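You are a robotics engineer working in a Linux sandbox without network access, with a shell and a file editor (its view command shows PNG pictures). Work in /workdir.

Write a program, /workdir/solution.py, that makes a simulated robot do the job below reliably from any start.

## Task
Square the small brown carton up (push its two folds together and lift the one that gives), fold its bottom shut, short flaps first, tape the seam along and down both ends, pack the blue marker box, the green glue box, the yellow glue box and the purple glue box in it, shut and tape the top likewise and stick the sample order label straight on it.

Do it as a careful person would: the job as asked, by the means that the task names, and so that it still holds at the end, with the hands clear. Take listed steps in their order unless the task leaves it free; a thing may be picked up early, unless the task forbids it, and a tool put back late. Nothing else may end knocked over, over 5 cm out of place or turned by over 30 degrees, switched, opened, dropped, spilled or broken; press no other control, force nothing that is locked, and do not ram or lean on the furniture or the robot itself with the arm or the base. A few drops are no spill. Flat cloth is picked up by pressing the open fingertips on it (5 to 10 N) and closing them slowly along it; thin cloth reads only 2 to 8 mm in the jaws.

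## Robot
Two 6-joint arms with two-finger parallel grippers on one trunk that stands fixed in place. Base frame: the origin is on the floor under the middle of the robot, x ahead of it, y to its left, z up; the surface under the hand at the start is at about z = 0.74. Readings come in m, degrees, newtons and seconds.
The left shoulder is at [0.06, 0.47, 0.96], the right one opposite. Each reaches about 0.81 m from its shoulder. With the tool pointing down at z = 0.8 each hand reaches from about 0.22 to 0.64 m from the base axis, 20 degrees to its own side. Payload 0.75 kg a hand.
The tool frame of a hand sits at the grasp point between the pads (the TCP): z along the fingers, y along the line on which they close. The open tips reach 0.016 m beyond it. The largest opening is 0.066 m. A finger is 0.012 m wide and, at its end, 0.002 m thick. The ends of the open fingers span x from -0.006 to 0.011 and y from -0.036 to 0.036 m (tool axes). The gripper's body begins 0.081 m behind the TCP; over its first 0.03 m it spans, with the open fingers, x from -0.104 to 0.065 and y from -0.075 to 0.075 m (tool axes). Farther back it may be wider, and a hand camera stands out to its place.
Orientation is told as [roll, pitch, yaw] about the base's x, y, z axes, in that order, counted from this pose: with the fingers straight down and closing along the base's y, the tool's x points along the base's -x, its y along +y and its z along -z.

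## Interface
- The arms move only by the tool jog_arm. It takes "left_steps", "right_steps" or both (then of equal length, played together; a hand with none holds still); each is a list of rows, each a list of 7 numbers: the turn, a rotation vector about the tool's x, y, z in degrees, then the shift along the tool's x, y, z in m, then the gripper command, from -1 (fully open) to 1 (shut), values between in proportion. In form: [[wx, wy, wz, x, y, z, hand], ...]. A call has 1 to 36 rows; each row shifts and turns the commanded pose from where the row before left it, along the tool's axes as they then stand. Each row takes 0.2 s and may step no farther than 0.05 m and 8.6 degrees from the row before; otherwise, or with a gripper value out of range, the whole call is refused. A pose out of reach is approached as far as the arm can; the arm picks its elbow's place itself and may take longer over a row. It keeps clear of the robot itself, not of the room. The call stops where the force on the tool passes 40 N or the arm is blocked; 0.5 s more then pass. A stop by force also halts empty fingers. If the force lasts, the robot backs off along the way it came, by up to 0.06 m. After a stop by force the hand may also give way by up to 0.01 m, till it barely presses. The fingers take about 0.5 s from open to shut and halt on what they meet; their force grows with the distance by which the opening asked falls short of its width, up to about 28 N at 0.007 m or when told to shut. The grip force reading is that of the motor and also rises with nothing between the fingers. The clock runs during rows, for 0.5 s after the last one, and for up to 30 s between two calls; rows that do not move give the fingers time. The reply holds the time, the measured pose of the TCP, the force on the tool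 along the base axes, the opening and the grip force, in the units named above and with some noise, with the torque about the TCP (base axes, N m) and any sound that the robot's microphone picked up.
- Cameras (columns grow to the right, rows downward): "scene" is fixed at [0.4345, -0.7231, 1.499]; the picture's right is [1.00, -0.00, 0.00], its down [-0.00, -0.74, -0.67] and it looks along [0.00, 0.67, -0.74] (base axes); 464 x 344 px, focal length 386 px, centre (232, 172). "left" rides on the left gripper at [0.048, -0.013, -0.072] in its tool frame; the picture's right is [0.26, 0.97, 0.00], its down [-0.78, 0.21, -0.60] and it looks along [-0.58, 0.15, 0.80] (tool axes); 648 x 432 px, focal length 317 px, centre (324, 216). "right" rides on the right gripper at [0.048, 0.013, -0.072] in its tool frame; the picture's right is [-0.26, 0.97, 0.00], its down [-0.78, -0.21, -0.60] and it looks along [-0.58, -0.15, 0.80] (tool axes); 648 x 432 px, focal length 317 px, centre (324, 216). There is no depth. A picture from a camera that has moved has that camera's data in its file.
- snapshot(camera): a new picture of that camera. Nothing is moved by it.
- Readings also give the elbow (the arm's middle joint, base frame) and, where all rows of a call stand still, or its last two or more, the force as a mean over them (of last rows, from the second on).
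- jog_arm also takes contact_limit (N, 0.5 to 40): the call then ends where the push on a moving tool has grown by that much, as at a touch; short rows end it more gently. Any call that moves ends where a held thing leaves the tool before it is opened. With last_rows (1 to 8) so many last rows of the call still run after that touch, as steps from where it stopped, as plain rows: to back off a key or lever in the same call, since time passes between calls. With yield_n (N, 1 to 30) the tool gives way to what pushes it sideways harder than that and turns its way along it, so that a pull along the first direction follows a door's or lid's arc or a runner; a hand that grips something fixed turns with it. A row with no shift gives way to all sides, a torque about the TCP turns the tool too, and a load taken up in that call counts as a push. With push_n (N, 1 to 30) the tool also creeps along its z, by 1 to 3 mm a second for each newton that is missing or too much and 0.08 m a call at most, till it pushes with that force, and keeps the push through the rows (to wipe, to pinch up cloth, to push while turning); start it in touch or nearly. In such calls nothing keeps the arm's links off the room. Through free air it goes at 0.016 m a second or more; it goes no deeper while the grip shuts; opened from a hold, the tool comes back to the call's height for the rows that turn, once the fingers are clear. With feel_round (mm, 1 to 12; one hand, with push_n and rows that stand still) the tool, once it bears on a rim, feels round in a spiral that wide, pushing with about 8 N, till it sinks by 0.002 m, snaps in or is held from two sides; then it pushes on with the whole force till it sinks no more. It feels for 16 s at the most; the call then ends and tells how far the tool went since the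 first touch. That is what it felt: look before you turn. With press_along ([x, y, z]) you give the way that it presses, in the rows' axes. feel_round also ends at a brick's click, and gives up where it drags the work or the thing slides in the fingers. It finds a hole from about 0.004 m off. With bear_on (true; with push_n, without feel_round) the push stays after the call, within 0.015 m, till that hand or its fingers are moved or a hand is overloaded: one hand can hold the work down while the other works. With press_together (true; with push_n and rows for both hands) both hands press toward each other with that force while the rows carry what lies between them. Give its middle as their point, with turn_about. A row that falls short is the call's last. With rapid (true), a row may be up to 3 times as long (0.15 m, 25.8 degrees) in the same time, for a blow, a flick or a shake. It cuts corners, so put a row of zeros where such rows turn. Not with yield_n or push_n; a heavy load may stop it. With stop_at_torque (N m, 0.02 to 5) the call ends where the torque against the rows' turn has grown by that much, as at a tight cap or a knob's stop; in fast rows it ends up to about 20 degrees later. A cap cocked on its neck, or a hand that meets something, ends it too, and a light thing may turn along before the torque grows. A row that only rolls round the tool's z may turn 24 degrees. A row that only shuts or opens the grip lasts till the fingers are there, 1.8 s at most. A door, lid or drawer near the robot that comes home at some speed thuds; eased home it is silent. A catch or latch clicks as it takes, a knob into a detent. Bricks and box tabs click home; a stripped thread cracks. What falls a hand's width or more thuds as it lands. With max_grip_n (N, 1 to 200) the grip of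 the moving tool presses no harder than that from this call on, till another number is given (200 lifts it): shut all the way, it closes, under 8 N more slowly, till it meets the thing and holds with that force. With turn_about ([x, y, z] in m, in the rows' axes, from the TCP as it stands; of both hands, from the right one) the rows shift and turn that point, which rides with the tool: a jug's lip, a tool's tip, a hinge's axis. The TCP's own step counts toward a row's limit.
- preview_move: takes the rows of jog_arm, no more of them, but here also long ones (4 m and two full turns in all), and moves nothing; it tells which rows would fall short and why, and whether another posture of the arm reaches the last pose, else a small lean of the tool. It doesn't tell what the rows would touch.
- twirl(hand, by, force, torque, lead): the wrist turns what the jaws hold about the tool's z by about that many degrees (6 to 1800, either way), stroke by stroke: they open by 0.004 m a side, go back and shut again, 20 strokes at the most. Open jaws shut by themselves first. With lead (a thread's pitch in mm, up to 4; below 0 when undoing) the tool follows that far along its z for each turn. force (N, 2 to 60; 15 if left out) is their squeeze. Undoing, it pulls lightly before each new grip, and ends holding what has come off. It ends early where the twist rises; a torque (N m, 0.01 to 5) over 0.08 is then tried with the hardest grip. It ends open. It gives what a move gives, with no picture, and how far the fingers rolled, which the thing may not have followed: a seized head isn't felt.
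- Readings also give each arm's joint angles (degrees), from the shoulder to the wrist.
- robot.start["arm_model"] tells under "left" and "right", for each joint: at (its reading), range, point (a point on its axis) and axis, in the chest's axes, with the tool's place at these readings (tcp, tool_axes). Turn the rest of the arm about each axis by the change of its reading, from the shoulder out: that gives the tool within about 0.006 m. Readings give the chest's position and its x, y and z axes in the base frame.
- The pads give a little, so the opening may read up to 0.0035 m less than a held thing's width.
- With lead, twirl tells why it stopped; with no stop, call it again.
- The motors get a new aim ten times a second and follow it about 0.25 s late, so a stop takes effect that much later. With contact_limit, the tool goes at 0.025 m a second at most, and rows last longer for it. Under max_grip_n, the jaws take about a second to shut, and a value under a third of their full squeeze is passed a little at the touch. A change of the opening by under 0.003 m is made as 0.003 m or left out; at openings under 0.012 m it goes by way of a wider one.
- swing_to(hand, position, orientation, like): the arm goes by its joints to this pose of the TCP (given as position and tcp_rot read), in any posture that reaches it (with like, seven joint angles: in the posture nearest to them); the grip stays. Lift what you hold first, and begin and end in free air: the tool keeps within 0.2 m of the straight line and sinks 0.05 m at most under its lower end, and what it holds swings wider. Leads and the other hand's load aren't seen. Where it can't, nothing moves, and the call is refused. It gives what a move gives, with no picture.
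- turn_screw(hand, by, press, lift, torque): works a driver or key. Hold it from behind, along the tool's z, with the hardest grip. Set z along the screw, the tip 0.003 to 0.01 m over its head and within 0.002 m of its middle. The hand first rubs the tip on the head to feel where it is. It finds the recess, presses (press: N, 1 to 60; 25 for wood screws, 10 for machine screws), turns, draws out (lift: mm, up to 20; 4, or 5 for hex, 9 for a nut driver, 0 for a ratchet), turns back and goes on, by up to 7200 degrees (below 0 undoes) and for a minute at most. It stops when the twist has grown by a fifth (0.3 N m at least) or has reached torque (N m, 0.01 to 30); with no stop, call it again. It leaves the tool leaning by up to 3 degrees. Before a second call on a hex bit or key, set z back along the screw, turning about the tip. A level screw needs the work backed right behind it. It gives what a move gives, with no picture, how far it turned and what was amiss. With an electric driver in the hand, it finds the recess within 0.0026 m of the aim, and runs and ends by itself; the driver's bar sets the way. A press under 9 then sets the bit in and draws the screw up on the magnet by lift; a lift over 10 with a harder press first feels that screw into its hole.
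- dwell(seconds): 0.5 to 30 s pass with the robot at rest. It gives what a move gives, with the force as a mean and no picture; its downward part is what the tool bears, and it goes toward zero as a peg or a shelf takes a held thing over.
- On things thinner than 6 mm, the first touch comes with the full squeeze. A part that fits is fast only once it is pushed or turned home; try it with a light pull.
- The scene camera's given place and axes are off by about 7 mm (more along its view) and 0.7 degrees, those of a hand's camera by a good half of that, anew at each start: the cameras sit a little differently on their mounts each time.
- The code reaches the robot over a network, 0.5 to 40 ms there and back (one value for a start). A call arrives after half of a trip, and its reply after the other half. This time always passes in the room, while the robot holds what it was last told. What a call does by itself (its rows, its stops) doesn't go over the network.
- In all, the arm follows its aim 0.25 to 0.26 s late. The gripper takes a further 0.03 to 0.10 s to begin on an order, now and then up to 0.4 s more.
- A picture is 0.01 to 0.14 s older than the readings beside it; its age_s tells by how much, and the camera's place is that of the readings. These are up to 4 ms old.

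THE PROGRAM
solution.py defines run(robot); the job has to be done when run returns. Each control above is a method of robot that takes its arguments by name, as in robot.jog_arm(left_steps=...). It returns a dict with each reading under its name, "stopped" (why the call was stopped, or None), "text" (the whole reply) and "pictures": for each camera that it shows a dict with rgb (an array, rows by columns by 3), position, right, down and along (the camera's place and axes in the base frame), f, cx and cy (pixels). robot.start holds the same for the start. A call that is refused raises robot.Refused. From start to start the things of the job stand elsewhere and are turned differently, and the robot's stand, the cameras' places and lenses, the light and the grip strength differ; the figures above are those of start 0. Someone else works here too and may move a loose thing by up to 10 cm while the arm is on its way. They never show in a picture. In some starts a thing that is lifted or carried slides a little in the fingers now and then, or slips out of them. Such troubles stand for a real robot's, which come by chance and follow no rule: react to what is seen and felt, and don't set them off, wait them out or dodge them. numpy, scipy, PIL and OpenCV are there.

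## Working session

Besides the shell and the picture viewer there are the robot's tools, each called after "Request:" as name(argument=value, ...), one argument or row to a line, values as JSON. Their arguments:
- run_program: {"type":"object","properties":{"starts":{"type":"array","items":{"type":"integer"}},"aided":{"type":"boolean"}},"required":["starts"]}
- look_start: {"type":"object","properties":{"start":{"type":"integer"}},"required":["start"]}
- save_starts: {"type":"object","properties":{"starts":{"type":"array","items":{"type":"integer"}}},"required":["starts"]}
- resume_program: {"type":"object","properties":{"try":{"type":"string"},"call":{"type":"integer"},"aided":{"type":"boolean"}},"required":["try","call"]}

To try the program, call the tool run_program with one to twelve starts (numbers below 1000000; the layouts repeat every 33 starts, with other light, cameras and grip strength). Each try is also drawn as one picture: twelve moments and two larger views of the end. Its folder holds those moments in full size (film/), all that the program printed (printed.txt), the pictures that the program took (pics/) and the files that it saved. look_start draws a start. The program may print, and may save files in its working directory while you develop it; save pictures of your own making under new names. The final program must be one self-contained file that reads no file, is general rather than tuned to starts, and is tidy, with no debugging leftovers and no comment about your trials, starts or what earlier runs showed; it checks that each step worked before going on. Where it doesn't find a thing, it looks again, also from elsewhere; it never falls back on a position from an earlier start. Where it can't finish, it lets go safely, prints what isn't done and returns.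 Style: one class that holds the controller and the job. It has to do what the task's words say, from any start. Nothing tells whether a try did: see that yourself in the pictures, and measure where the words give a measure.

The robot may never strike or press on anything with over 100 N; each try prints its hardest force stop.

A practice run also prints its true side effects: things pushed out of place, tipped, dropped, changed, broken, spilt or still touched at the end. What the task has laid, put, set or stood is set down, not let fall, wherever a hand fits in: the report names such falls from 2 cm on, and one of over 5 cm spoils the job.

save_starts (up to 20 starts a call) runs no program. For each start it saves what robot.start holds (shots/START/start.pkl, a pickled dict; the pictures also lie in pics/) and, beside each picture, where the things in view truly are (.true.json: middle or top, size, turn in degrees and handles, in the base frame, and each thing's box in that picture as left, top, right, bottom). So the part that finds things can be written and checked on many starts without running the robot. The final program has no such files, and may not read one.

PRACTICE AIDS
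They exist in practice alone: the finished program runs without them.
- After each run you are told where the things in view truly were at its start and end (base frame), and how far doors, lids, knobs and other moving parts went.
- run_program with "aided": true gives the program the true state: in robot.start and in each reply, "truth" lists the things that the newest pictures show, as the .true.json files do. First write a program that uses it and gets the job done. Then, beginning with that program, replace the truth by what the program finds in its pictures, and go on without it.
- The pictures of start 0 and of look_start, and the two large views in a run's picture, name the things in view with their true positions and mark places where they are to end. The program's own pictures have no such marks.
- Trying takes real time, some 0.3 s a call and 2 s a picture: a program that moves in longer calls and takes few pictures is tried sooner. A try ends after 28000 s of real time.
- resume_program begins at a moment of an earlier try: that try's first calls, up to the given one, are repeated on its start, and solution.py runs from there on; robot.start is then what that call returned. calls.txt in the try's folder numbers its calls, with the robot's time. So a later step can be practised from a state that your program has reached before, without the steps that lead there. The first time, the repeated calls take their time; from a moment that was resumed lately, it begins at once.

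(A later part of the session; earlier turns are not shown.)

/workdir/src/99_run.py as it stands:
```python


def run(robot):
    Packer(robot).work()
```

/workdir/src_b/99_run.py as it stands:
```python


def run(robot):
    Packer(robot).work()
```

```bash
cd /workdir && cat src/00_head.py && cat src/40_boxes.py
```

```text
"""Square up a carton, tape its bottom, pack four boxes, tape its top and label it."""
from collections import Counter
from contextlib import suppress
from functools import partial
from itertools import combinations, product
from types import SimpleNamespace

import cv2
import numpy as np
from scipy.optimize import least_squares
from scipy.sparse import csgraph
from scipy.spatial.transform import Rotation

X, Y, Z = np.eye(3)
HANDS = LEFT, RIGHT = 'left', 'right'
SIDE, OTHER = {LEFT: 1., RIGHT: -1.}, {LEFT: RIGHT, RIGHT: LEFT}
TABLE = .74
TRIES = 8

# The arms. Angles are in degrees, lengths in metres.
SHOULDER = {h: np.array([.06, .47 * SIDE[h], .96]) for h in HANDS}
JOINT_SIGN = {LEFT: np.array([-1., 1, 1, -1, 1, -1]), RIGHT: np.ones(6)}
JOINT_MIN = np.array([-175., -104, 2, -175, -105, -175])
JOINT_MAX = np.array([175., 70, 178, 175, 126, 175])
UPPER_ARM, FOREARM, HAND_LENGTH = np.array([.0595, 0, .3]), .3, .2
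TOOL_DOWN = np.diag([-1., 1, -1])
FRICTION = np.array([.19, .98, .40, .16, .20, .20])
SAG = np.array([0, .27, .10, .45, .30, 0])
ARM_MASSES, SHOULDER_TORQUE = np.array([1.26, 1.18, .485]), 14.
OPEN, TIP = .066, .016
GIVE = np.array([.29, .15, .13, .7, .45, 3.6])

# Spheres that fill a hand, in the tool's axes: x, y, z, radius, and the jaw that they ride on.
HAND_SPHERES = np.array([(0, jaw * y, z, r, jaw) for jaw in (-1, 1) for y, z, r in (
    (.001, .011, .005), (.004, -.003, .009), (.008, -.022, .015), (.013, -.052, .024))]
    + [(0, y, -.093, .023, 0) for y in (-.058, -.02, .02, .058)]
    + [(.042, y, -.094, .024, 0) for y in (-.012, .012)]
    + [(x, 0, -.125, .033, 0) for x in (-.045, -.083)] + [(0, 0, z, .037, 0) for z in (-.13, -.17, -.21)])
MOUNTS = np.array([SHOULDER[h] - .11 * Z for h in HANDS]), np.full(2, .12)
CUBE = np.array(list(product((-.5, .5), repeat=3)))

# Postures that show the table from many sides, and the spread of each arm's errors.
SURVEY = np.array([[-8., 3, 81, 29, 105, 50], [-35, -27, 154, 85, 57, 115], [-42, -41, 138, 83, 70, 122],
                   [-14, 25, 68, 87, 106, 68], [31, 14, 68, 33, 109, 40], [29, 36, 66, 5, 71, -92],
                   [65, 12, 87, -58, 88, -87], [65, -38, 139, -91, 22, -133], [70, -8, 130, -121, 30, -111],
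                   [68, -18, 132, -41, 45, -3], [13, -13, 100, 14, 88, 13]])
SPREAD = np.array([1.5, .7, .7, 4, 2, 3, .003, .003, .003, .4, .4, .01, .004, .004, .004, .4, .4, .4])
REST = np.array([13., -13, 90, 0, 88, 13])

# The things. The carton's length, width and height are those between its creases.
LENGTH, WIDTH, HEIGHT, BOARD = .24, .17, .101, .0035
LONG_FLAP, SHORT_FLAP = .087, .082
BOXES = {'yellow': (.11, .053, .028), 'purple': (.11, .053, .028), 'green': (.102, .042, .042), 'blue': (.14, .04, .04)}
LABEL, DROOP, FEEDER, FEEDER_TOP = (.114, .076, .0005), 13, (.12, .118, .075), .816
ROLLER, SLANTS = np.array([.1415, -.0505, 0]), (50, 42, 34, 28, 22, 14, 6)
EMPTY = SimpleNamespace(points=np.zeros((1, 3)), width=0, mass=0, tip=TIP * Z)

# Where the carton best stands while its bottom is shut, while it is packed and while its top is shut.
SEALING, FILLING, CLOSING = np.array([(.37, -.05, -20), (.38, .025, -25), (.386, -.055, -20)])

# For each box: its place and yaw in the carton, its roll, the tool's tilt, and by how much the fingers open to let it go.
PACKING = {'yellow': ((0, .04, 0), 0, 18, 0, .006), 'purple': ((.045, -.03, 0), -90, 0, 22, .006),
           'green': ((-.011, -.028, 0), -90, 0, 22, .005), 'blue': ((-.005, -.006, .041), -90, 0, 22, .02)}

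# After each box: between which marks along the carton the middles of boxes must lie, for the next box and the short flaps.
MARKS = {'yellow': [('yellow', -.002, .012)], 'purple': [('purple', .038, .058)],
         'green': [('purple', .021, .039), ('green', -.019, -.007)], 'blue': [('blue', -.011, .004), ('purple', .021, .038)]}

# The stages of the carton, with the angles of its walls, long flaps and short flaps, and how far they may be off in each stance.
STAGES = [('flat', 2, 0, 0), ('lying', 25, 0, 0), ('lying', 50, 0, 0), ('lying', 85, 0, 0),
          *((stance, 90, *flaps) for stance in ('upended', 'upright') for flaps in ((0, 0), (0, 60), (0, 100), (52, 100), (90, 100)))]
LOOSENESS = {'flat': [.01] * 5, 'lying': [10, 3, 3, 3, 3], 'upended': [3, 15, 15, 15, 15], 'upright': [.5, 15, 15, 15, 15]}

# Colours: least and most hue, and least saturation.
COLOURS = {'brown': (15, 47, .2), 'orange': (12, 42, .42), 'yellow': (43, 70, .22), 'green': (120, 180, .23),
           'purple': (250, 330, .14), 'blue': (200, 240, .3), 'table': (180, 225, .13)}
# Colours inside the carton: the logarithms of red and of blue over green, less those of the card.
TINTS = {'brown': (0, 0), 'yellow': (0, -.35), 'purple': (.1, .55), 'green': (-.5, .05), 'blue': (-.5, .6)}
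CELL = .005
GRID = np.stack(np.meshgrid(np.arange(.1, 1.05, CELL), np.arange(-.75, .75, CELL), indexing='ij'), -1)

    # ---- The boxes

    def pick(self, name, turn, tilt, roll=0., back=0.):
        """Take a box across its width, with the tool tilted along it. The box turns and rolls to fit the jaws."""
        def at(z):
            box = flat_pose(*self.place[name][:2], self.place[name][2] + turn, TABLE + z + max(0, .025 + .033 * sin(abs(roll)) - size[2]))
            return {LEFT: box @ pose((0, back * sin(wrap(turn, 180)), size[2] / 2), rx(roll)) @ pose(-size[2] / 2 * Z) @ grasp}

        size, self.gap[LEFT] = BOXES[name], OPEN
        grasp = pose((-back, 0, size[2] - .004), pointing(X, tilt))
        self.park(RIGHT)
        self.reach(at(.1))
        self.confirm(name, LEFT)
        self.move(at(.045))
        self.settle(LEFT)
        self.confirm(name, LEFT)
        self.probe(at(0))
        self.grip({LEFT: 0}, force=15)
        self.expect(abs(self.opening(LEFT) - size[1]) < .006, f'the {name} box is not in the fingers')
        box = inverse(grasp)
        self.held[LEFT] = SimpleNamespace(name=name, pose=box, points=beads(cuboid(box, size, (size[2] / 2 + .004) * Z)),
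                                          width=size[1], mass=.08, tip=TIP * Z)
        del self.world[name]
        self.move(at(.07))
        self.inspect(LEFT, [LEFT], .004)

    def fetch(self, name):
        """Take a box in the way that suits its place in the carton."""
        self.perform(partial(self.pick, name), [(turn, PACKING[name][3], roll) for roll in (0, -10, 10) for turn in (0, 180)],
                     [LEFT], [name])

    def fetchable(self, *names, wary=0):
        def trial(name):
            self.wary = wary
            self.fetch(name)

        return all(self.feasible(trial, name) for name in names)

    def put(self, figures, others, wary):
        """Set the box in the hand down on the table, so that it and these others can be fetched."""
        box = self.held[LEFT]
        low = flat_pose(*figures, TABLE + .001) @ inverse(box.pose)
        self.reach({LEFT: shifted(low, .07 * Z)})
        self.move({LEFT: low}, speed=.08)
        self.grip({LEFT: OPEN})
        self.held[LEFT] = None
        self.note(box.name, figures)
        self.shift({LEFT: .08 * Z})
        self.require(lambda: self.fetchable(box.name, *others, wary=wary), 'a box could not be taken up again')

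    def tow(self, name, turn, tilt, *step):
        """Drag a box under two fingertips to where it can be taken."""
        def at(figures, z):
            touch = tips(sin(tilt) * np.array([0, .018, .006]), pointing(Y, tilt))
            return {LEFT: flat_pose(*figures, TABLE + BOXES[name][2] + z) @ pose(R=rz(turn)) @ touch}

        way, self.gap[LEFT] = np.linspace(self.place[name], self.place[name] + step, 5), OPEN
        self.reach(at(way[0], .08))
        self.confirm(name, LEFT)
        self.move(at(way[0], .02))
        self.move(at(way[0], .002), speed=.03)
        self.press({LEFT: -5 * Z})
        self.move(*(at(figures, .002) for figures in way[1:]), speed=.03, turn=15)
        self.move(at(way[-1], .08), pushes={LEFT: 0 * Z})
        for figures in way[1:]:
            self.note(name, figures)
            self.require(lambda: self.nearness(name, ['table']) > .006, 'the box would touch something')
        self.require(lambda: distance(self.world[name][0], [self.table]).max() < .01, 'the box would come too near the edge')
        self.require(lambda: self.fetchable(name), 'the box could not be taken up')
        self.watch(name, [LEFT])

    def put_aside(self, name):
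        """Carry a box out of the zones. If it can only be taken awkwardly, rather drag it a little."""
        def free(figures):
            points = beads(resting_shape(name, figures)[name][0], .02)
            return (distance(points, self.zones).min() > .01 and distance(points, self.solids([name, 'table'])).min() > .022
                    and distance(points, [self.table]).max() == 0)

        def carry_off(*grasp):
            if grasp:
                self.pick(name, *grasp)
            self.perform(self.put, [(spot, handy, 1) for spot in spots] + [(spot, [], 0) for spot in spots], [LEFT])

        spots = sorted(product(np.arange(.22, .68, .02), np.arange(.16, .66, .02), (-90, -45, 0, 45, 90, 180)),
                       key=lambda f: np.hypot(f[0] - .3, f[1] - .55) + (f[2] % 90) / 1000)
        spots = list(filter(free, spots))
        handy = [other for other in BOXES if other != name and other in self.world and self.fetchable(other, wary=1)]
        grasps = product((0, 180, -15, 15, 165, 195, -25, 25, 155, 205), (10, -15, 25, -30, 35, 45), (0, -12, 12), (0, .025))
        drags = product((0, 180), (0, 9, 30, 45), np.arange(-2, 3) * .035, np.arange(-2, 3) * .035, (0, -30, 30))
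        ways = [(2 * abs(wrap(g[0], 180)) + abs(g[1]) + 2 * abs(g[2]) + 500 * g[3], partial(carry_off, *g)) for g in grasps]
        ways += [(55 + d[1] / 3 + 50 * norm(np.array(d[2:]) * (1, 1, .001)), partial(self.tow, name, *d)) for d in drags if any(d[2:])]
        if self.held[LEFT]:
            return carry_off()
        return self.perform(lambda _, way: way(), sorted(ways, key=lambda way: way[0]), [LEFT], [name])

    def make_room(self):
        """Clear the boxes out of the carton's way, and bring it to where it can be squared up."""
        def workable(figures, wary=0):
            self.wary, self.world = wary, {name: solids for name, solids in self.world.items() if name not in BOXES}
            if np.any(figures != self.place['carton'][:3]):
                self.drag(figures)
            self.upend()

        self.free_hands()
        here = self.place['carton'][:3]
        places = [here, *np.array(list(product(np.arange(.33, .5, .02), np.arange(-.13, .18, .02), (-90, -100, -80, -72, -64))))]
        places.sort(key=lambda f: norm((f - (.43, -.05, -90)) * [1, 1, .003]) - .04 * (f is here))
        goal = next((f for wary in (1, .4, 0) for f in places if self.feasible(workable, f, wary)), None)
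        self.expect(goal is not None, 'there is no room to square the carton up')
        zones = [cuboid(flat_pose(*f), (.42, .285, .1)) for f in np.linspace(here, goal, 5)]
        zones += [cuboid(flat_pose(*goal), (.24, .15, .1), -.28 * X), cuboid(flat_pose(*goal), (.32, .5, .1), (-.085, -.1, 0)),
                  cuboid(flat_pose(*FILLING), (.14, .3, .1), .14 * Y), *disc(flat_pose(*FILLING), .175, .1, (0, 0, 0))]
        self.zones = zones
        for name in sorted(BOXES, key=lambda name: -self.place[name][1]) * 2:
            if distance(beads(self.world[name][0], .02), zones).min() < .002:
                self.put_aside(name)
        for k in range(4):
            here = self.place['carton'][:3]
            if norm((here - goal) * [1, 1, .003]) < .02 and self.feasible(workable, here):
                return
            self.drag(goal + bool(k) * np.clip(goal - here, [-.005, -.005, -1], [.005, .005, 1]))
        raise Trouble('the carton does not slide into place')

    def pack(self, name):
        """Set a box into its place in the carton. If it lands on another one, take it out again and clear its place."""
        def lower(lean, turn):
            def at(z, y=0., more=0):
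                box = floor @ pose((0, y, z), ry(-lean - more) @ rx(roll)) @ pose(-height * Z, rz(yaw + turn))
                return {LEFT: box @ inverse(held.pose)}

            held, height = self.held[LEFT], BOXES[name][2] - .004
            floor = flat_pose(*self.place['carton'][:3], TABLE + .005 + height + .023 * sin(roll)) @ pose(middle)
            off, up = -.03 if roll else .025, TABLE - floor[2, 3]
            self.reach(at(up + .26, off, 12))
            self.inspect(LEFT, [LEFT], .004)
            self.confirm('carton')
            way = [at(up + .26, off, 12), at(up + .19, off, 6), at(up + .13, off / 2)]
            self.move(*way[1:], at(min(.05, up + .12)), speed=.1)
            self.settle(LEFT)
            self.move(at(0), speed=.03)
            if not earlier or (self.tool(LEFT) - self.target(LEFT))[2, 3] < .011 + .002 * self.failures['landing']:
                self.grip({LEFT: held.width + spare})
                self.held[LEFT] = None
                self.move(at(.012, -wider / 2), speed=.04, gaps={LEFT: held.width + spare + wider})
            self.move(at(min(.04, up + .12), -wider / 2), *way[::-1])

        middle, yaw, roll, _, spare = PACKING[name]
        wider, earlier = spare * bool(roll), {'purple': ['yellow'], 'green': ['yellow', 'purple']}.get(name, [])
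        if name in self.world:
            if not self.fetchable(name):
                self.put_aside(name)
            self.fetch(name)
        if self.held[LEFT]:
            leans = sorted((0, 3, 6, 9), key=lambda lean: abs(lean - 120 * middle[0]))
            self.perform(lower, product(leans, (0, 180) if roll else (0,)), [LEFT], ['carton'])
        if self.held[LEFT]:
            self.failures['landing'] += 1
            self.put_aside(name)
            for other in earlier:
                self.arrange(*MARKS[other][0])
            raise Trouble(f'the {name} box lands on another one')
        for marks in MARKS[name]:
            self.arrange(*marks)
        del self.place[name]

    def shove(self, middle, edge, lean, turn):
        """Push the box that lies lengthwise against its wall, to leave room for those that lie crosswise."""
        def at(y, z, roll):
            R = ry(-lean) @ rx(roll) @ pointing(X, 0) @ rz(turn)
            return {LEFT: flat_pose(*self.place['carton'][:3]) @ tips(np.array([middle, y, z]), R)}

        start, self.gap[LEFT] = min(.005, edge - .012), 0
        self.reach(at(start, .24, 3))
        self.move(at(start, .06, 3))
        self.move(at(start, .02, 3), speed=.06)
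        self.move(at(.034, .02, 12), speed=.03)
        self.move(at(.015, .03, 6), at(.005, .24, 3))

    def nudge(self, name, start, end, lean, turn):
        """Push a box along the carton, from one place of its middle to another. The fingers' taper meets its upper edge."""
        def at(x, up=0.):
            point = np.array([x, .042 - max(0, up - .04) / 6 if roll else -.008, z + up])
            R = rx(roll) @ pointing(side * X, lean - (side < 0) * 100 * max(0, up - .04)) @ rz(turn)
            return {LEFT: flat_pose(*self.place['carton'][:3]) @ tips(point, R)}

        middle, _, roll, *_ = PACKING[name]
        side, z = np.sign(start - end), middle[2] + BOXES[name][2] - .005
        behind = side * (BOXES[name][0 if roll else 1] / 2 + .006 + .012 * sin(lean + 17) / cos(lean + 17))
        start, end = np.clip(start + behind + side * .012, -.1, .1), end + behind
        self.gap[LEFT] = .008 if roll else .056
        self.reach(at(.3 * start, .24 - z))
        self.move(at(.5 * start, .13 - z), at(start, .04), speed=.08)
        for x in start, end:
            self.move(at(x), speed=.03)
            self.require(lambda: self.clearance(LEFT, self.goal[LEFT]) > -.003, 'the hand would touch the carton')
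            self.expect(self.tool(LEFT)[2, 3] < self.target(LEFT)[2, 3] + .009, 'the fingers do not get behind the box')
        self.move(at(end + side * .012, .03), at(.5 * start, .13 - z), at(.3 * start, .24 - z))

    def look_inside(self, name):
        """How far along the carton the middle of a packed box lies, going by its far edge, and how far across it the box begins."""
        if self.rehearsal:
            return PACKING[name][0][0], PACKING[name][0][1] - BOXES[name][1] / 2
        self.gap[LEFT] = OPEN
        self.travel({LEFT: self.vantage(LEFT, self.rim()[:3, 3], np.array([-.02, .03, .33]))})
        view, top = self.picture(LEFT), TABLE + .007 + PACKING[name][0][2] + BOXES[name][2]
        self.doubtful.add('carton')
        self.expect(self.recognise('carton', [view], 0, .55), 'the carton is not where it was')
        along, across, _ = patch(view, flat_pose(*self.place['carton'][:3], top), name).T
        if len(along) < 300:
            self.note(name, self.place['carton'][:3])
            raise Trouble(f'the {name} box is not in the carton')
        return np.percentile(along, 98) - BOXES[name][0 if PACKING[name][2] else 1] / 2, np.percentile(across, 2)

    def arrange(self, name, low, high):
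        """Nudge a packed box till its middle lies between two marks. Then shove the one that lies lengthwise against its wall."""
        shoved = False
        for _ in range(1 if self.rehearsal else 5):
            (middle, edge), slack = self.look_inside(name), .002 * (self.failures['arrange', name] // 3)
            if not low - slack <= middle <= high + slack:
                self.perform(partial(self.nudge, name, middle, (low + high) / 2),
                             [(lean, turn) for turn in (180, 0) for lean in (12, 20, 28, 6, 34)], [LEFT], ['carton'])
                shoved = False
            elif PACKING[name][1] == 0 and not (shoved and edge > .025 - slack):
                self.perform(partial(self.shove, middle, edge), product((0, 3, 6, 9), (0, 180)), [LEFT], ['carton'])
                shoved = True
            else:
                return
            self.failures['arrange', name] += 1
        self.expect(False, f'the {name} box does not get into its place')
```

View /workdir/v/a.png

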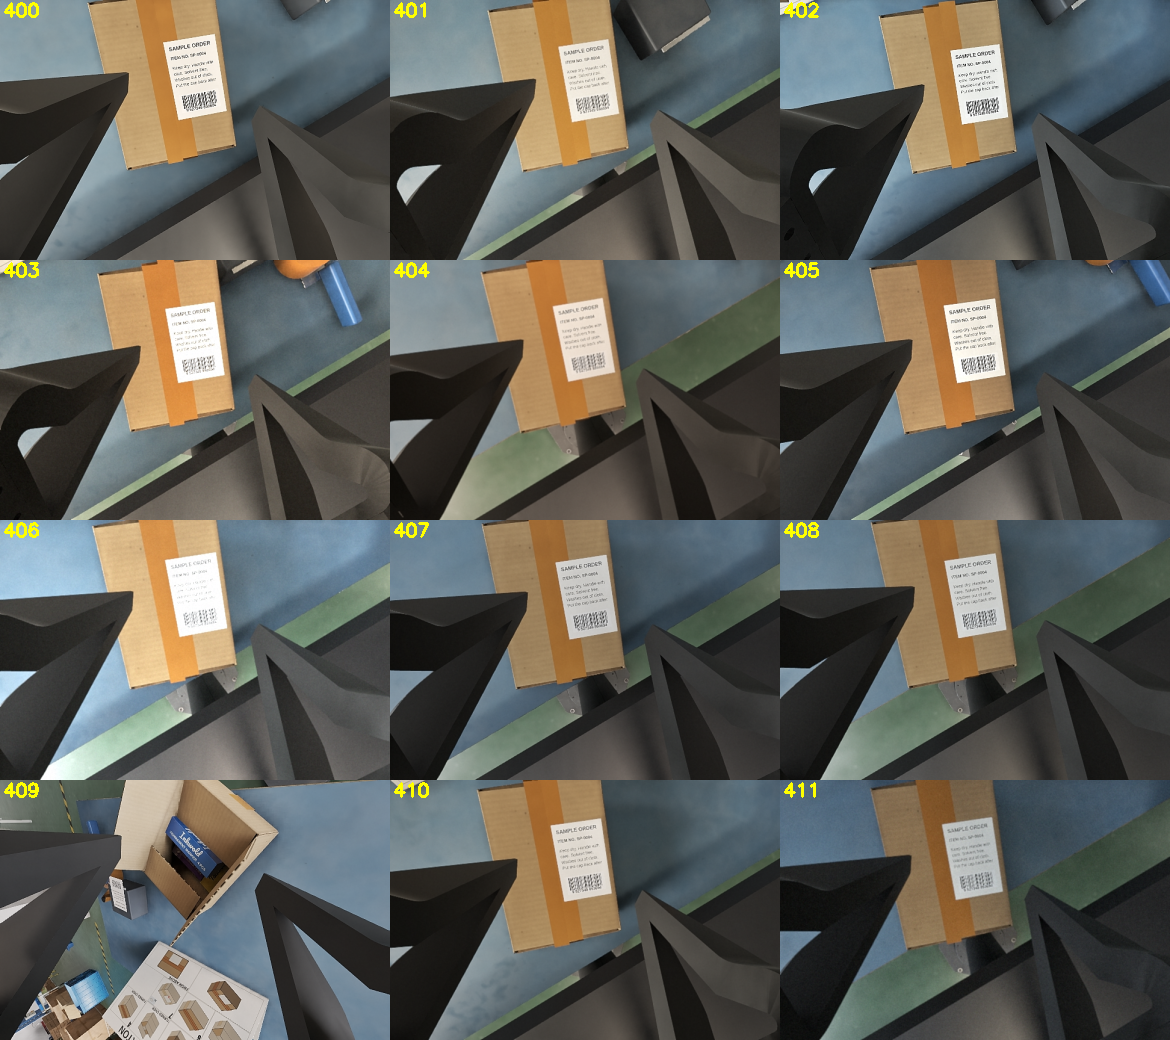

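```bash
cd /workdir && cat src/50_carton.py && cat src/80_job.py
```

```text
    # ---- The carton

    def rim(self):
        """The middle of the upper end of the standing carton."""
        return carton_pose(self.stance, self.place['carton']) @ pose(HEIGHT / 2 * Z)

    def foresee(self, stance, figures, long=0., short=0.):
        """Note how the carton should stand after a motion."""
        self.stance = stance
        self.note('carton', [*figures[:3], 2 if stance == 'flat' else 90, long, short, long, short])
        self.require(lambda: self.nearness('carton', ['table'] + ['stand'] * (stance == 'flat')) > .004 + .006 * self.wary,
                     'the carton would touch something')

    def drag(self, goal):
        """Slide the flat carton under the fingertips of both hands."""
        def slide(across, tilt):
            def at(figures, z):
                points = {h: carry(flat_pose(*figures), (-.15 * SIDE[h], across, .011 + z)) for h in HANDS}
                return {h: tips(p, pointing(unit((p - SHOULDER[h]) * [1, 1, 0]), tilt)) for h, p in points.items()}

            self.gap = {h: .004 for h in HANDS}
            self.reach(at(self.place['carton'][:3], .06))
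            self.confirm('carton')
            way = np.linspace(self.place['carton'][:3], goal, 4)
            self.move(at(way[0], .001), speed=.06)
            self.press({h: -7 * Z for h in HANDS})
            self.move(*(at(figures, .001) for figures in way[1:]), speed=.04, turn=10)
            self.move(at(goal, .06), pushes={h: 0 * Z for h in HANDS})
            for figures in way[2:]:
                self.foresee('flat', figures)

        self.perform(slide, product((-.04, 0, .04), (0, 9)), touching=['carton'])
        self.watch('carton')

    def site(self, best, *steps, sliding=False):
        """A place for the standing carton, as near as can be to the best one, at which these steps can be done."""
        def workable(figures, wary):
            if sliding:
                self.slide(figures)
            self.wary = wary
            self.foresee(self.stance, figures, *self.place['carton'][4:6])
            for step in steps:
                step()

        best = np.maximum(best, (self.table[0, 0] + .045, -1, -90))
        places = best + np.array(list(product((0, .015, .03), np.arange(-3, 5) * .015, (0, 5, -5, 10))))
        places = sorted(places, key=lambda f: norm((f - best) * [1, 1, .003]))[:50]
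        return next((f for wary in (1, .4, 0) for f in places if self.feasible(workable, f, wary)), best)

    def slide(self, goal):
        """Slide the standing carton to a goal between the open fingers of both hands."""
        def action(*tilts):
            def at(figures, out=0., up=0.):
                T = flat_pose(*figures, self.rim()[2, 3] - .03 + up)
                return {h: T @ corner(SIDE[h] * (.0883 + out) * Y, pointing(-SIDE[h] * Y, tilt)) for h, tilt in zip(HANDS, tilts)}

            start, self.gap = self.place['carton'], {h: OPEN for h in HANDS}
            self.reach(at(start[:3], .045, .03))
            self.confirm('carton')
            self.move(at(start[:3], .02), at(start[:3]), speed=.05)
            self.press({h: -6 * SIDE[h] * self.rim()[:3, 1] for h in HANDS})
            self.move(*(at(figures) for figures in np.linspace(start[:3], goal, 4)[1:]), speed=.04, turn=10)
            self.press({h: 0 * Z for h in HANDS})
            self.move(at(goal, .02), at(goal, .045, .03), speed=.05)
            self.foresee(self.stance, goal, *start[4:6])

        self.perform(action, product((78, 68, 58), repeat=2), touching=['carton'])
        self.watch('carton')

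    def handily(self, best, step):
        """Do a step on the standing carton. If it stands badly for that, free the hands and slide it first."""
        if not self.feasible(step):
            self.free_hands()
            self.slide(self.site(best, step, sliding=True))
        step()

    def feel_table(self):
        """Lower both hands in small steps till they sink no more."""
        hands = () if self.rehearsal else HANDS
        for _ in range(7):
            if hands:
                before = {h: self.tool(h)[2, 3] for h in hands}
                self.shift({h: -.002 * Z for h in hands})
                hands = [h for h in hands if before[h] - self.tool(h)[2, 3] > .0004]

    def square(self):
        """Push the folds together, lift the right one, and bend the walls beyond square so that they stay there.

        Where the right arm would not reach, the left hand slides the carton toward it on the way.
        """
        def left(out, z=0.):
            return {LEFT: T @ tips(np.array([-.2425 - out, 0, floor[LEFT] + z + .0015]), pointing(X, 45) @ rz(turn))}

        def right(radius, angle, tilt, z=0., pivot=0.):
            return {RIGHT: T @ corner((pivot, 0, floor[RIGHT] + BOARD + z) + radius * ry(-angle) @ X, pointing(-X, tilt))}

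        def top(angle, z=0.):
            return {LEFT: T @ tips((-.18, 0, BOARD + z) + WIDTH * ry(-angle) @ X, pointing(X, 0) @ rz(turn))}

        def span():
            return norm(carry(self.tool(LEFT), TIP * Z) - carry(self.tool(RIGHT), (-.006, 0, TIP)))

        def action(late, slide, way):
            nonlocal T, turn, floor
            T, turn, floor, self.gap = start, way, {h: 0. for h in HANDS}, {LEFT: 0, RIGHT: OPEN}
            self.reach({**left(.032, .07), **right(.164, shear, early, .07)})
            self.confirm('carton')
            low = {**left(.032), **right(.164, 2, early)}
            self.move({h: shifted(low[h], .004 * Z) for h in HANDS}, speed=.06)
            self.feel_table()
            floor, table = {h: (self.tool(h) - low[h])[2, 3] + .0005 for h in HANDS}, self.tool(LEFT)[2, 3]
            self.move({**left(.032, .002), **right(.164, shear, early)}, speed=.04)
            for out in .025, .016, .007, -.002:
                floor[LEFT] += max(0, table + .002 - self.tool(LEFT)[2, 3])
                self.move(left(out, .002), speed=.03)
            self.shift({LEFT: (table + .0005 - self.tool(LEFT)[2, 3]) * Z})
            if shear < 12:
                self.foresee('flat', [*carry(T, (WIDTH - LENGTH) / 2 * X)[:2], heading(T)])
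                shut = span()
                for angle, radius in (4.5, .394), (8, .39), (11, .385), (12, .376):
                    self.move(right(radius, angle, early + 2, pivot=-.241), speed=.04)
                    if span() < shut - .005:
                        break
                else:
                    self.move(right(.4, 7, early, pivot=-.241), right(.165, 6, early), right(.19, 4, early), left(.015, .01), speed=.04)
                    self.expect(False, 'the carton does not open')
            marks, foot = [], inverse(T) @ self.target(LEFT)
            for angle in range(max(35, 10 * int(shear / 10) + 15), 96, 10):
                T, up = start @ pose(np.interp(angle, [45, 85], [0, slide]) * X), np.interp(angle, [35, 45], [0, .006 * bool(slide)])
                marks.append({LEFT: T @ shifted(foot, up * Z), **right(.16, angle, np.interp(angle, [35, 95], [30, late]))})
            self.move(*marks, speed=.05)
            self.move(right(.157, 97, late), speed=.03)
            self.move({**left(.03, .01), **right(.157, 99, late)}, left(.1, .08), left(.12, .2), top(98, .04), speed=.1)
            self.move(top(98), speed=.05)
            self.press({LEFT: -15 * Z})
            self.move({**top(107), **right(.165, 106, late)}, speed=.05)
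            self.shift({RIGHT: .06 * T[:3, 0] + .08 * Z})
            self.move(top(118), top(129, -.002), speed=.05, pushes={LEFT: -5 * Z})
            self.call('dwell', seconds=4)
            self.move(top(120), top(110), top(100), top(90), top(90, .05), speed=.08, pushes={LEFT: 0 * Z})
            self.foresee('lying', [*carry(T, -LENGTH / 2 * X)[:2], heading(T)])

        shear, T, turn, floor = self.place['carton'][3], None, None, None
        start = flat_pose(*self.place['carton'][:3]) @ pose(((LENGTH - WIDTH * cos(shear)) / 2 + .018) * X)
        early = (33, 37, 30)[self.tries % 3]
        if shear < 78:
            if self.stance == 'flat' and not self.rehearsal and not self.feasible(self.square):
                self.make_room()
                return self.square()
            self.perform(action, product((28, 36), (0, .03, .06), (90, -90)), touching=['carton', 'table'])
            self.watch('carton')
        return self.expect(self.place['carton'][3] > 78, 'the carton is not square')

    def upend(self):
        """Take the carton by its short bottom flaps and stand it on its top flaps."""
        def action(up, lean, *end):
            def at(angle, lift=0., back=0.):
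                start, share = self.place['carton'], angle / 90
                p = (1 - share) * carry(carton_pose('lying', start), .117 * Z)[:2] + share * np.array(end)
                T = flat_pose(*p, (1 - share) * start[2] - 90 * share, TABLE + .254 * sin(angle) + .0883 * cos(angle) + lift)
                R = pointing(Y, 90 - lean)
                return {h: T @ pose(R=rx(-angle)) @ pose((-.1215 * SIDE[h], 0, up) - back * R[:, 2], R) for h in HANDS}

            self.gap = {h: .04 for h in HANDS}
            self.reach(at(0, back=.07))
            self.confirm('carton')
            self.move(at(0, back=.04))
            self.settle(*HANDS)
            self.move(at(0), speed=.06)
            self.grip({h: 0 for h in HANDS})
            self.move(*(at(angle, .02) for angle in range(0, 91, 15)), speed=.1)
            self.move(at(90), speed=.04)
            self.grip({h: .03 for h in HANDS})
            self.shift({h: .04 * Z - .03 * X for h in HANDS})
            self.foresee('upended', [*end, -90])

        grasps = (0, 27), (0, 32), (.025, 27), (.05, 20), (.04, 27)
        ends = [x for x in (.385, .365, .345, .325) if x > min(.38, self.table[0, 0] + .07)]
        if self.stance != 'upended':
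            self.square()
            self.perform(action, [(*grasp, x, 0) for grasp in grasps for x in ends], touching=['carton'])
            self.watch('carton')
        self.expect(self.stance == 'upended', 'the carton does not stand')

    def crease(self):
        """Fold both short flaps in, pinch them against their walls, and take the carton by them to where it can be shut."""
        def action(*leans):
            def at(x, z, gap=OPEN):
                mark = {}
                for hand, lean in zip(HANDS, leans):
                    point = np.array([SIDE[hand] * (x - .1215 - gap / 2), lean / 400 - .02, z - BOARD])
                    mark[hand] = self.rim() @ tips(point, pointing(Y, lean * np.interp(x, [-.05, .04], [2, 1])))
                return mark

            self.gap = {h: OPEN for h in HANDS}
            self.reach(at(-.05, .1))
            self.confirm('carton')
            self.move(at(-.05, .06), *(at(.055 * sin(a) - .004 * cos(a), .055 * cos(a) + .004 * sin(a)) for a in (-15, 0, 20, 40, 60, 80, 95)),
                      at(.05, -.022), speed=.06)
            self.expect(all(self.tool(h)[2, 3] < self.target(h)[2, 3] + .015 for h in HANDS), 'a short flap is not folded in')
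            self.insist(at(.005, -.022, .008), gaps={h: 0 for h in HANDS}, speed=.02, max_grip_n=200)
            self.call('dwell', seconds=3)
            pinched = self.rehearsal or all(.0038 < self.opening(h) < .012 for h in HANDS)
            start, marks = self.place['carton'], []
            for figures in np.linspace(start[:3], goal if pinched else start[:3], 5):
                self.foresee(self.stance, figures, start[4], 100)
                marks.append(at(.005, -.012 if self.stance == 'upended' else -.02, .008))
            self.move(*marks, at(.005, -.02, .008), speed=.08)
            self.insist(at(.052, -.022), gaps={h: OPEN for h in HANDS}, speed=.03)
            self.move(at(.052, .02), at(-.03, .03))
            self.expect(pinched, 'something is in the way of a short flap')

        best = SEALING if self.stance == 'upended' else CLOSING
        goal = best if self.rehearsal else self.site(best, self.fold, self.tape)
        self.perform(action, product((0, 10), (18, 22)), touching=['carton'])
        self.watch('carton')
        self.expect(self.place['carton'][[5, 7]].min() > 50, 'the short flaps do not stay in')

    def insist(self, mark, **options):
        """A move in which the fingers may lose their touch with the work."""
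        for _ in range(4):
            try:
                return self.move(mark, **options)
            except Trouble as trouble:
                if 'left the tool' not in str(trouble):
                    raise
        raise Trouble('the fingers keep losing their hold')

    def fold(self):
        """Fold both long flaps in at once, and hold them down till their creases have taken it."""
        def action(most):
            def at(a, z=0.):
                p = rx(a) @ (0, .002, .062) + (0, .0865, z + .002)
                tilt = np.interp(a, [0, 70], [20, most])
                return {h: self.rim() @ corner(p * (1, SIDE[h], 1), pointing(-SIDE[h] * Y, tilt)) for h in HANDS}

            first, self.gap = min(self.place['carton'][[4, 6]].min(), 0) - 18, {h: OPEN for h in HANDS}
            self.reach(at(first, .05))
            self.confirm('carton')
            self.move(at(first))
            self.move(*(at(a) for a in np.linspace(first, 92, 9)[1:]), speed=.05)
            self.call('dwell', seconds=4)
            self.move(at(75), at(50), at(30), at(30, .04), speed=.08)
            self.foresee(self.stance, self.place['carton'], 52, 100)

        self.perform(action, [(48,), (44,), (40,)], touching=['carton'])
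        self.watch('carton')
        self.expect(self.place['carton'][[4, 6]].min() > 35, 'the long flaps do not stay in')

    def turn_over(self):
        """Clamp the carton by its long walls. The right hand rolls it over, with the left fingertips for a pivot."""
        def action(share):
            def at(angle, lift=0., out=0.):
                z = max(.106 * cos(angle), -.0845 * cos(angle)) + .1233 * abs(sin(angle)) + lift
                T = flat_pose(*(start + angle / 180 * (goal - start)), TABLE + z)
                down, dip = ry(angle) @ -Z, np.interp(angle, [0, 60, 120, 180], [7, 0, 0, -9])
                return {LEFT: T @ tips((.0883 + out) * Y, pointing(-Y, 81)),
                        RIGHT: T @ tips(-(.0883 + out) * Y, frame(Y * cos(dip) + down * sin(dip), -down) @ rz(12))}

            start, across, self.gap = self.place['carton'][:3], self.rim()[:3, 1], {LEFT: 0, RIGHT: OPEN}
            goal = start + share * (np.maximum(FILLING, (self.table[0, 0] + .045, -1, -90)) - start)
            self.reach(at(0, .04, .035))
            self.confirm('carton')
            self.move(at(0, 0, .02), at(0, 0, .006))
            self.settle(*HANDS)
            self.move(at(0), speed=.03)
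            self.press({h: -14 * SIDE[h] * across for h in HANDS})
            self.move(at(0, .02), speed=.04)
            self.move(*(at(angle, .02) for angle in range(15, 181, 15)), speed=.08, turn=25)
            self.move(at(180, -.001), speed=.03)
            self.press({h: 0 * Z for h in HANDS})
            self.move(at(180, 0, .015), at(180, .04, .035), speed=.05)
            self.foresee('upright', goal)

        if self.stance != 'upright':
            self.perform(action, [(1,), (.5,), (0,)], touching=['carton'])
            self.watch('carton')

    def flare(self):
        """Bend the top flaps outward, so that there is room for the hand between them."""
        def action(side, half, flap, turns):
            def at(a, up=0., back=0.):
                return {h: self.rim() @ tips(SIDE[h] * side * (half + flap * sin(a) + .031 - back) + (flap * cos(a) - .018 + up) * Z, R)
                        for h, R in zip(HANDS, turns)}

            self.gap = {h: OPEN for h in HANDS}
            self.reach(at(0, .04, .015))
            self.confirm('carton')
            self.move(at(0, 0, .015))
            self.move(at(0), at(12), at(25), at(38), speed=.05)
            self.call('dwell', seconds=3)
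            self.move(at(15), at(15, .04))

        self.perform(partial(action, Y, .0865, LONG_FLAP), [([pointing(-X, -t)] * 2,) for t in (10, 18)], touching=['carton'])
        self.foresee('upright', self.place['carton'], -19)
        self.perform(partial(action, -X, .1215, SHORT_FLAP), [([pointing(-Y, 0), pointing(Y, t)],) for t in (25, 32, 39)],
                     touching=['carton'])
        self.foresee('upright', self.place['carton'], -19, -19)
        self.watch('carton')

    # ---- The job

    def steps(self):
        sealing, filling, closing = (partial(self.handily, best) for best in (SEALING, FILLING, CLOSING))
        return {'look over the table': self.survey,
                'make room': self.make_room,
                'square the carton up': self.square,
                'stand it on its top': self.upend,
                'fold the short bottom flaps': self.crease,
                'fold the long bottom flaps': partial(sealing, self.fold),
                'tape the bottom': partial(sealing, self.tape),
                'put the gun down': self.return_gun,
                'turn the carton over': partial(filling, self.turn_over),
                'spread the top flaps': partial(filling, self.flare),
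                **{f'pack the {name} box': partial(filling, partial(self.pack, name)) for name in BOXES},
                'fold the short top flaps': partial(filling, self.crease),
                'fold the long top flaps': partial(closing, self.fold),
                'tape the top': partial(closing, self.tape),
                'put the gun back': self.return_gun,
                'stick the label on': partial(filling, self.label),
                'rub the label down': partial(filling, self.rub_label),
                'take the hands away': partial(self.park, *HANDS)}

    def withdraw(self):
        """Take the hands off the work. What has slipped out of them lies somewhere below."""
        for hand, held in self.held.items():
            self.push[hand] = np.zeros(3)
            if held and abs(self.opening(hand) - held.width) > .007:
                T, self.held[hand] = self.tool(hand) @ held.pose, None
                self.note(held.name, [*T[:2, 3], heading(T)])
                self.doubtful.add(held.name)
        for hand in HANDS:
            if self.held[hand] or self.gap[hand] or self.opening(hand) > .0015:
                with suppress(Trouble):
                    self.grip({hand: 0 if self.held[hand] else max(self.gap[hand], min(OPEN, self.opening(hand) + .02))}, None)
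        for hand, (back, up) in product(HANDS, ((.02, .015), (0, .04), (0, .04))):
            if self.clearance(hand, self.goal[hand]) < .06:
                with suppress(Trouble):
                    self.shift({hand: up * Z - back * self.target(hand)[:3, 2]}, speed=.06)

    def attempt(self, title, step):
        """Do a step. After trouble, take the hands away, look again at the things concerned and start it over."""
        self.doubtful, self.alarms, self.failures = set(), set(), Counter()
        for self.tries in range(TRIES):
            try:
                for name in sorted(self.doubtful & set(self.place) & set(self.world)):
                    self.watch(name)
                    self.doubtful.remove(name)
                step()
                return True
            except (Trouble, ValueError, LookupError) as trouble:
                print(f'Trying to {title}: {trouble}')
                self.withdraw()
        return False

    def free_hands(self):
        if self.held[LEFT]:
            self.put_aside(self.held[LEFT].name)
        if self.held[RIGHT] and self.held[RIGHT].name == 'gun':
            self.return_gun()
        if self.held[RIGHT]:
            self.grip({RIGHT: OPEN})
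            self.held[RIGHT] = None

    def give_up(self):
        """Put down what the hands hold, and take them away."""
        for step in self.free_hands, partial(self.park, *HANDS):
            self.attempt('clear up', step)

    def work(self):
        steps = self.steps()
        for k, (title, step) in enumerate(steps.items()):
            if not self.attempt(title, step):
                self.give_up()
                print('Not done:', '; '.join(list(steps)[k:]))
                return
        print('The carton is packed, taped and labelled.')
```

```bash
cd /workdir; cat mk.py; cat tr.sh; cat runs/144_start409/printed.txt | head -40
```

```text
"""mk.py final | lib | dev [from=RUN:STEP] [last=K] [v=K,K] [ex=FILE] [film=0] [keep=1]"""
import sys,pickle,base64,glob
src=''.join(open(f).read() for f in sorted(glob.glob('/workdir/src/[0-8]*.py')))
if sys.argv[1]=='final':
    open('/workdir/solution.py','w').write(src+open('/workdir/src/99_run.py').read());sys.exit()
open('/workdir/lib.py','w').write(src)
if sys.argv[1]=='lib': sys.exit()
o=dict(a.split('=') for a in sys.argv[2:]);st=None;first=0
if 'from' in o:
    r,k=o['from'].split(':');first=int(k);d=glob.glob(f'/workdir/runs/{r}*' if '_' not in r else f'/workdir/runs/{r}')[0]
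    e=pickle.load(open(d+'/log.pkl','rb'))['states'][first];st=base64.b64encode(pickle.dumps(e));print('resume',d,'call',e[0])
open('/workdir/solution.py','w').write(src+open('/workdir/dev.py').read()+f"STATE={st!r}\nFIRST,LAST,VERBOSE,FILM,KEEP={first},{o.get('last',99)},[{o.get('v','')}],{o.get('film',1)},{o.get('keep',0)}\nTRIES={o.get('tries',3)};LENIENT={o.get('lenient',0)}\n"+(open(o['ex']).read() if 'ex' in o else ''))
#!/bin/bash
for d in runs/$1_*; do echo "--- $d $(tail -2 $d/out.txt | tr '\n' ' ' | cut -c1-100)"; grep -E "Trying|SHORT|Not done|Error|tight|thud" $d/out.txt | cut -c1-130; done
Trying to pack the green box: the green is not where it was
Trying to fold the short top flaps: something is in the way of a short flap
Trying to fold the short top flaps: something is in the way of a short flap
Trying to fold the short top flaps: something is in the way of a short flap
Trying to fold the short top flaps: something is in the way of a short flap
Trying to fold the short top flaps: something is in the way of a short flap
Trying to fold the short top flaps: something is in the way of a short flap
Trying to fold the short top flaps: something is in the way of a short flap
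Trying to fold the short top flaps: something is in the way of a short flap
Not done: fold the short top flaps; fold the long top flaps; tape the top; put the gun back; stick the label on; rub the label down; take the hands away
```

```bash
cd /workdir && ls; ls src; cat src/dev*.py 2>/dev/null | head -150; ls runs/144_start409
```

```text
an1.py
an2.py
an3.py
an4.py
an5.py
an6.py
an7.py
an8.py
an9.py
b.sh
ba.py
bl.py
bl2.pkl
bl2.py
cl.py
cq.py
crop.py
ctl0.py
dev.py
dry.py
e1.py
ed.py
ends.py
ex
film.py
final_a.py
final_b.py
go.sh
gr.py
gr2.py
kin.py
layouts.pkl
lib.py
lib_old.py
lst.py
mk.py
mont.py
o.sh
old
ov.py
pics
rs.py
rt.py
rt2.py
runs
sh.sh
shots
sm.sh
solution.py
src
src_a
src_b
start0
sv.py
svl.py
t_b.py
t_br.py
t_bx.py
t_c4.py
t_c5.py
t_c6.py
t_cal.py
t_cal2.py
t_cal3.py
t_col.py
t_design.py
t_e2.py
t_ev.py
t_f.py
t_fm.py
t_g.py
t_g2.py
t_g3.py
t_gb.py
t_gm.py
t_gp.py
t_gr.py
t_gr2.py
t_gr3.py
t_in.py
t_in2.py
t_in3.py
t_in4.py
t_in5.py
t_k.py
t_k2.py
t_l.py
t_li.py
t_lo.py
t_m.py
t_mv.py
t_nu.py
t_nu2.py
t_p.py
t_q.py
t_r.py
t_s.py
t_sg.py
t_sl.py
t_sq.py
t_st.py
t_st2.py
t_sv.py
t_tp.py
t_tq.py
t_v.py
t_w.py
t_wb.py
t_wb2.py
t_x.py
t_y.py
t_z.py
top.py
tr.sh
v
vt.py
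00_head.py
05_math.py
06_solid.py
07_calibration.py
08_vision.py
10_motion.py
20_plan.py
30_see.py
40_boxes.py
50_carton.py
60_tape.py
70_label.py
80_job.py
99_run.py
calls.txt
film
film.png
pics
printed.txt
solution.py
```

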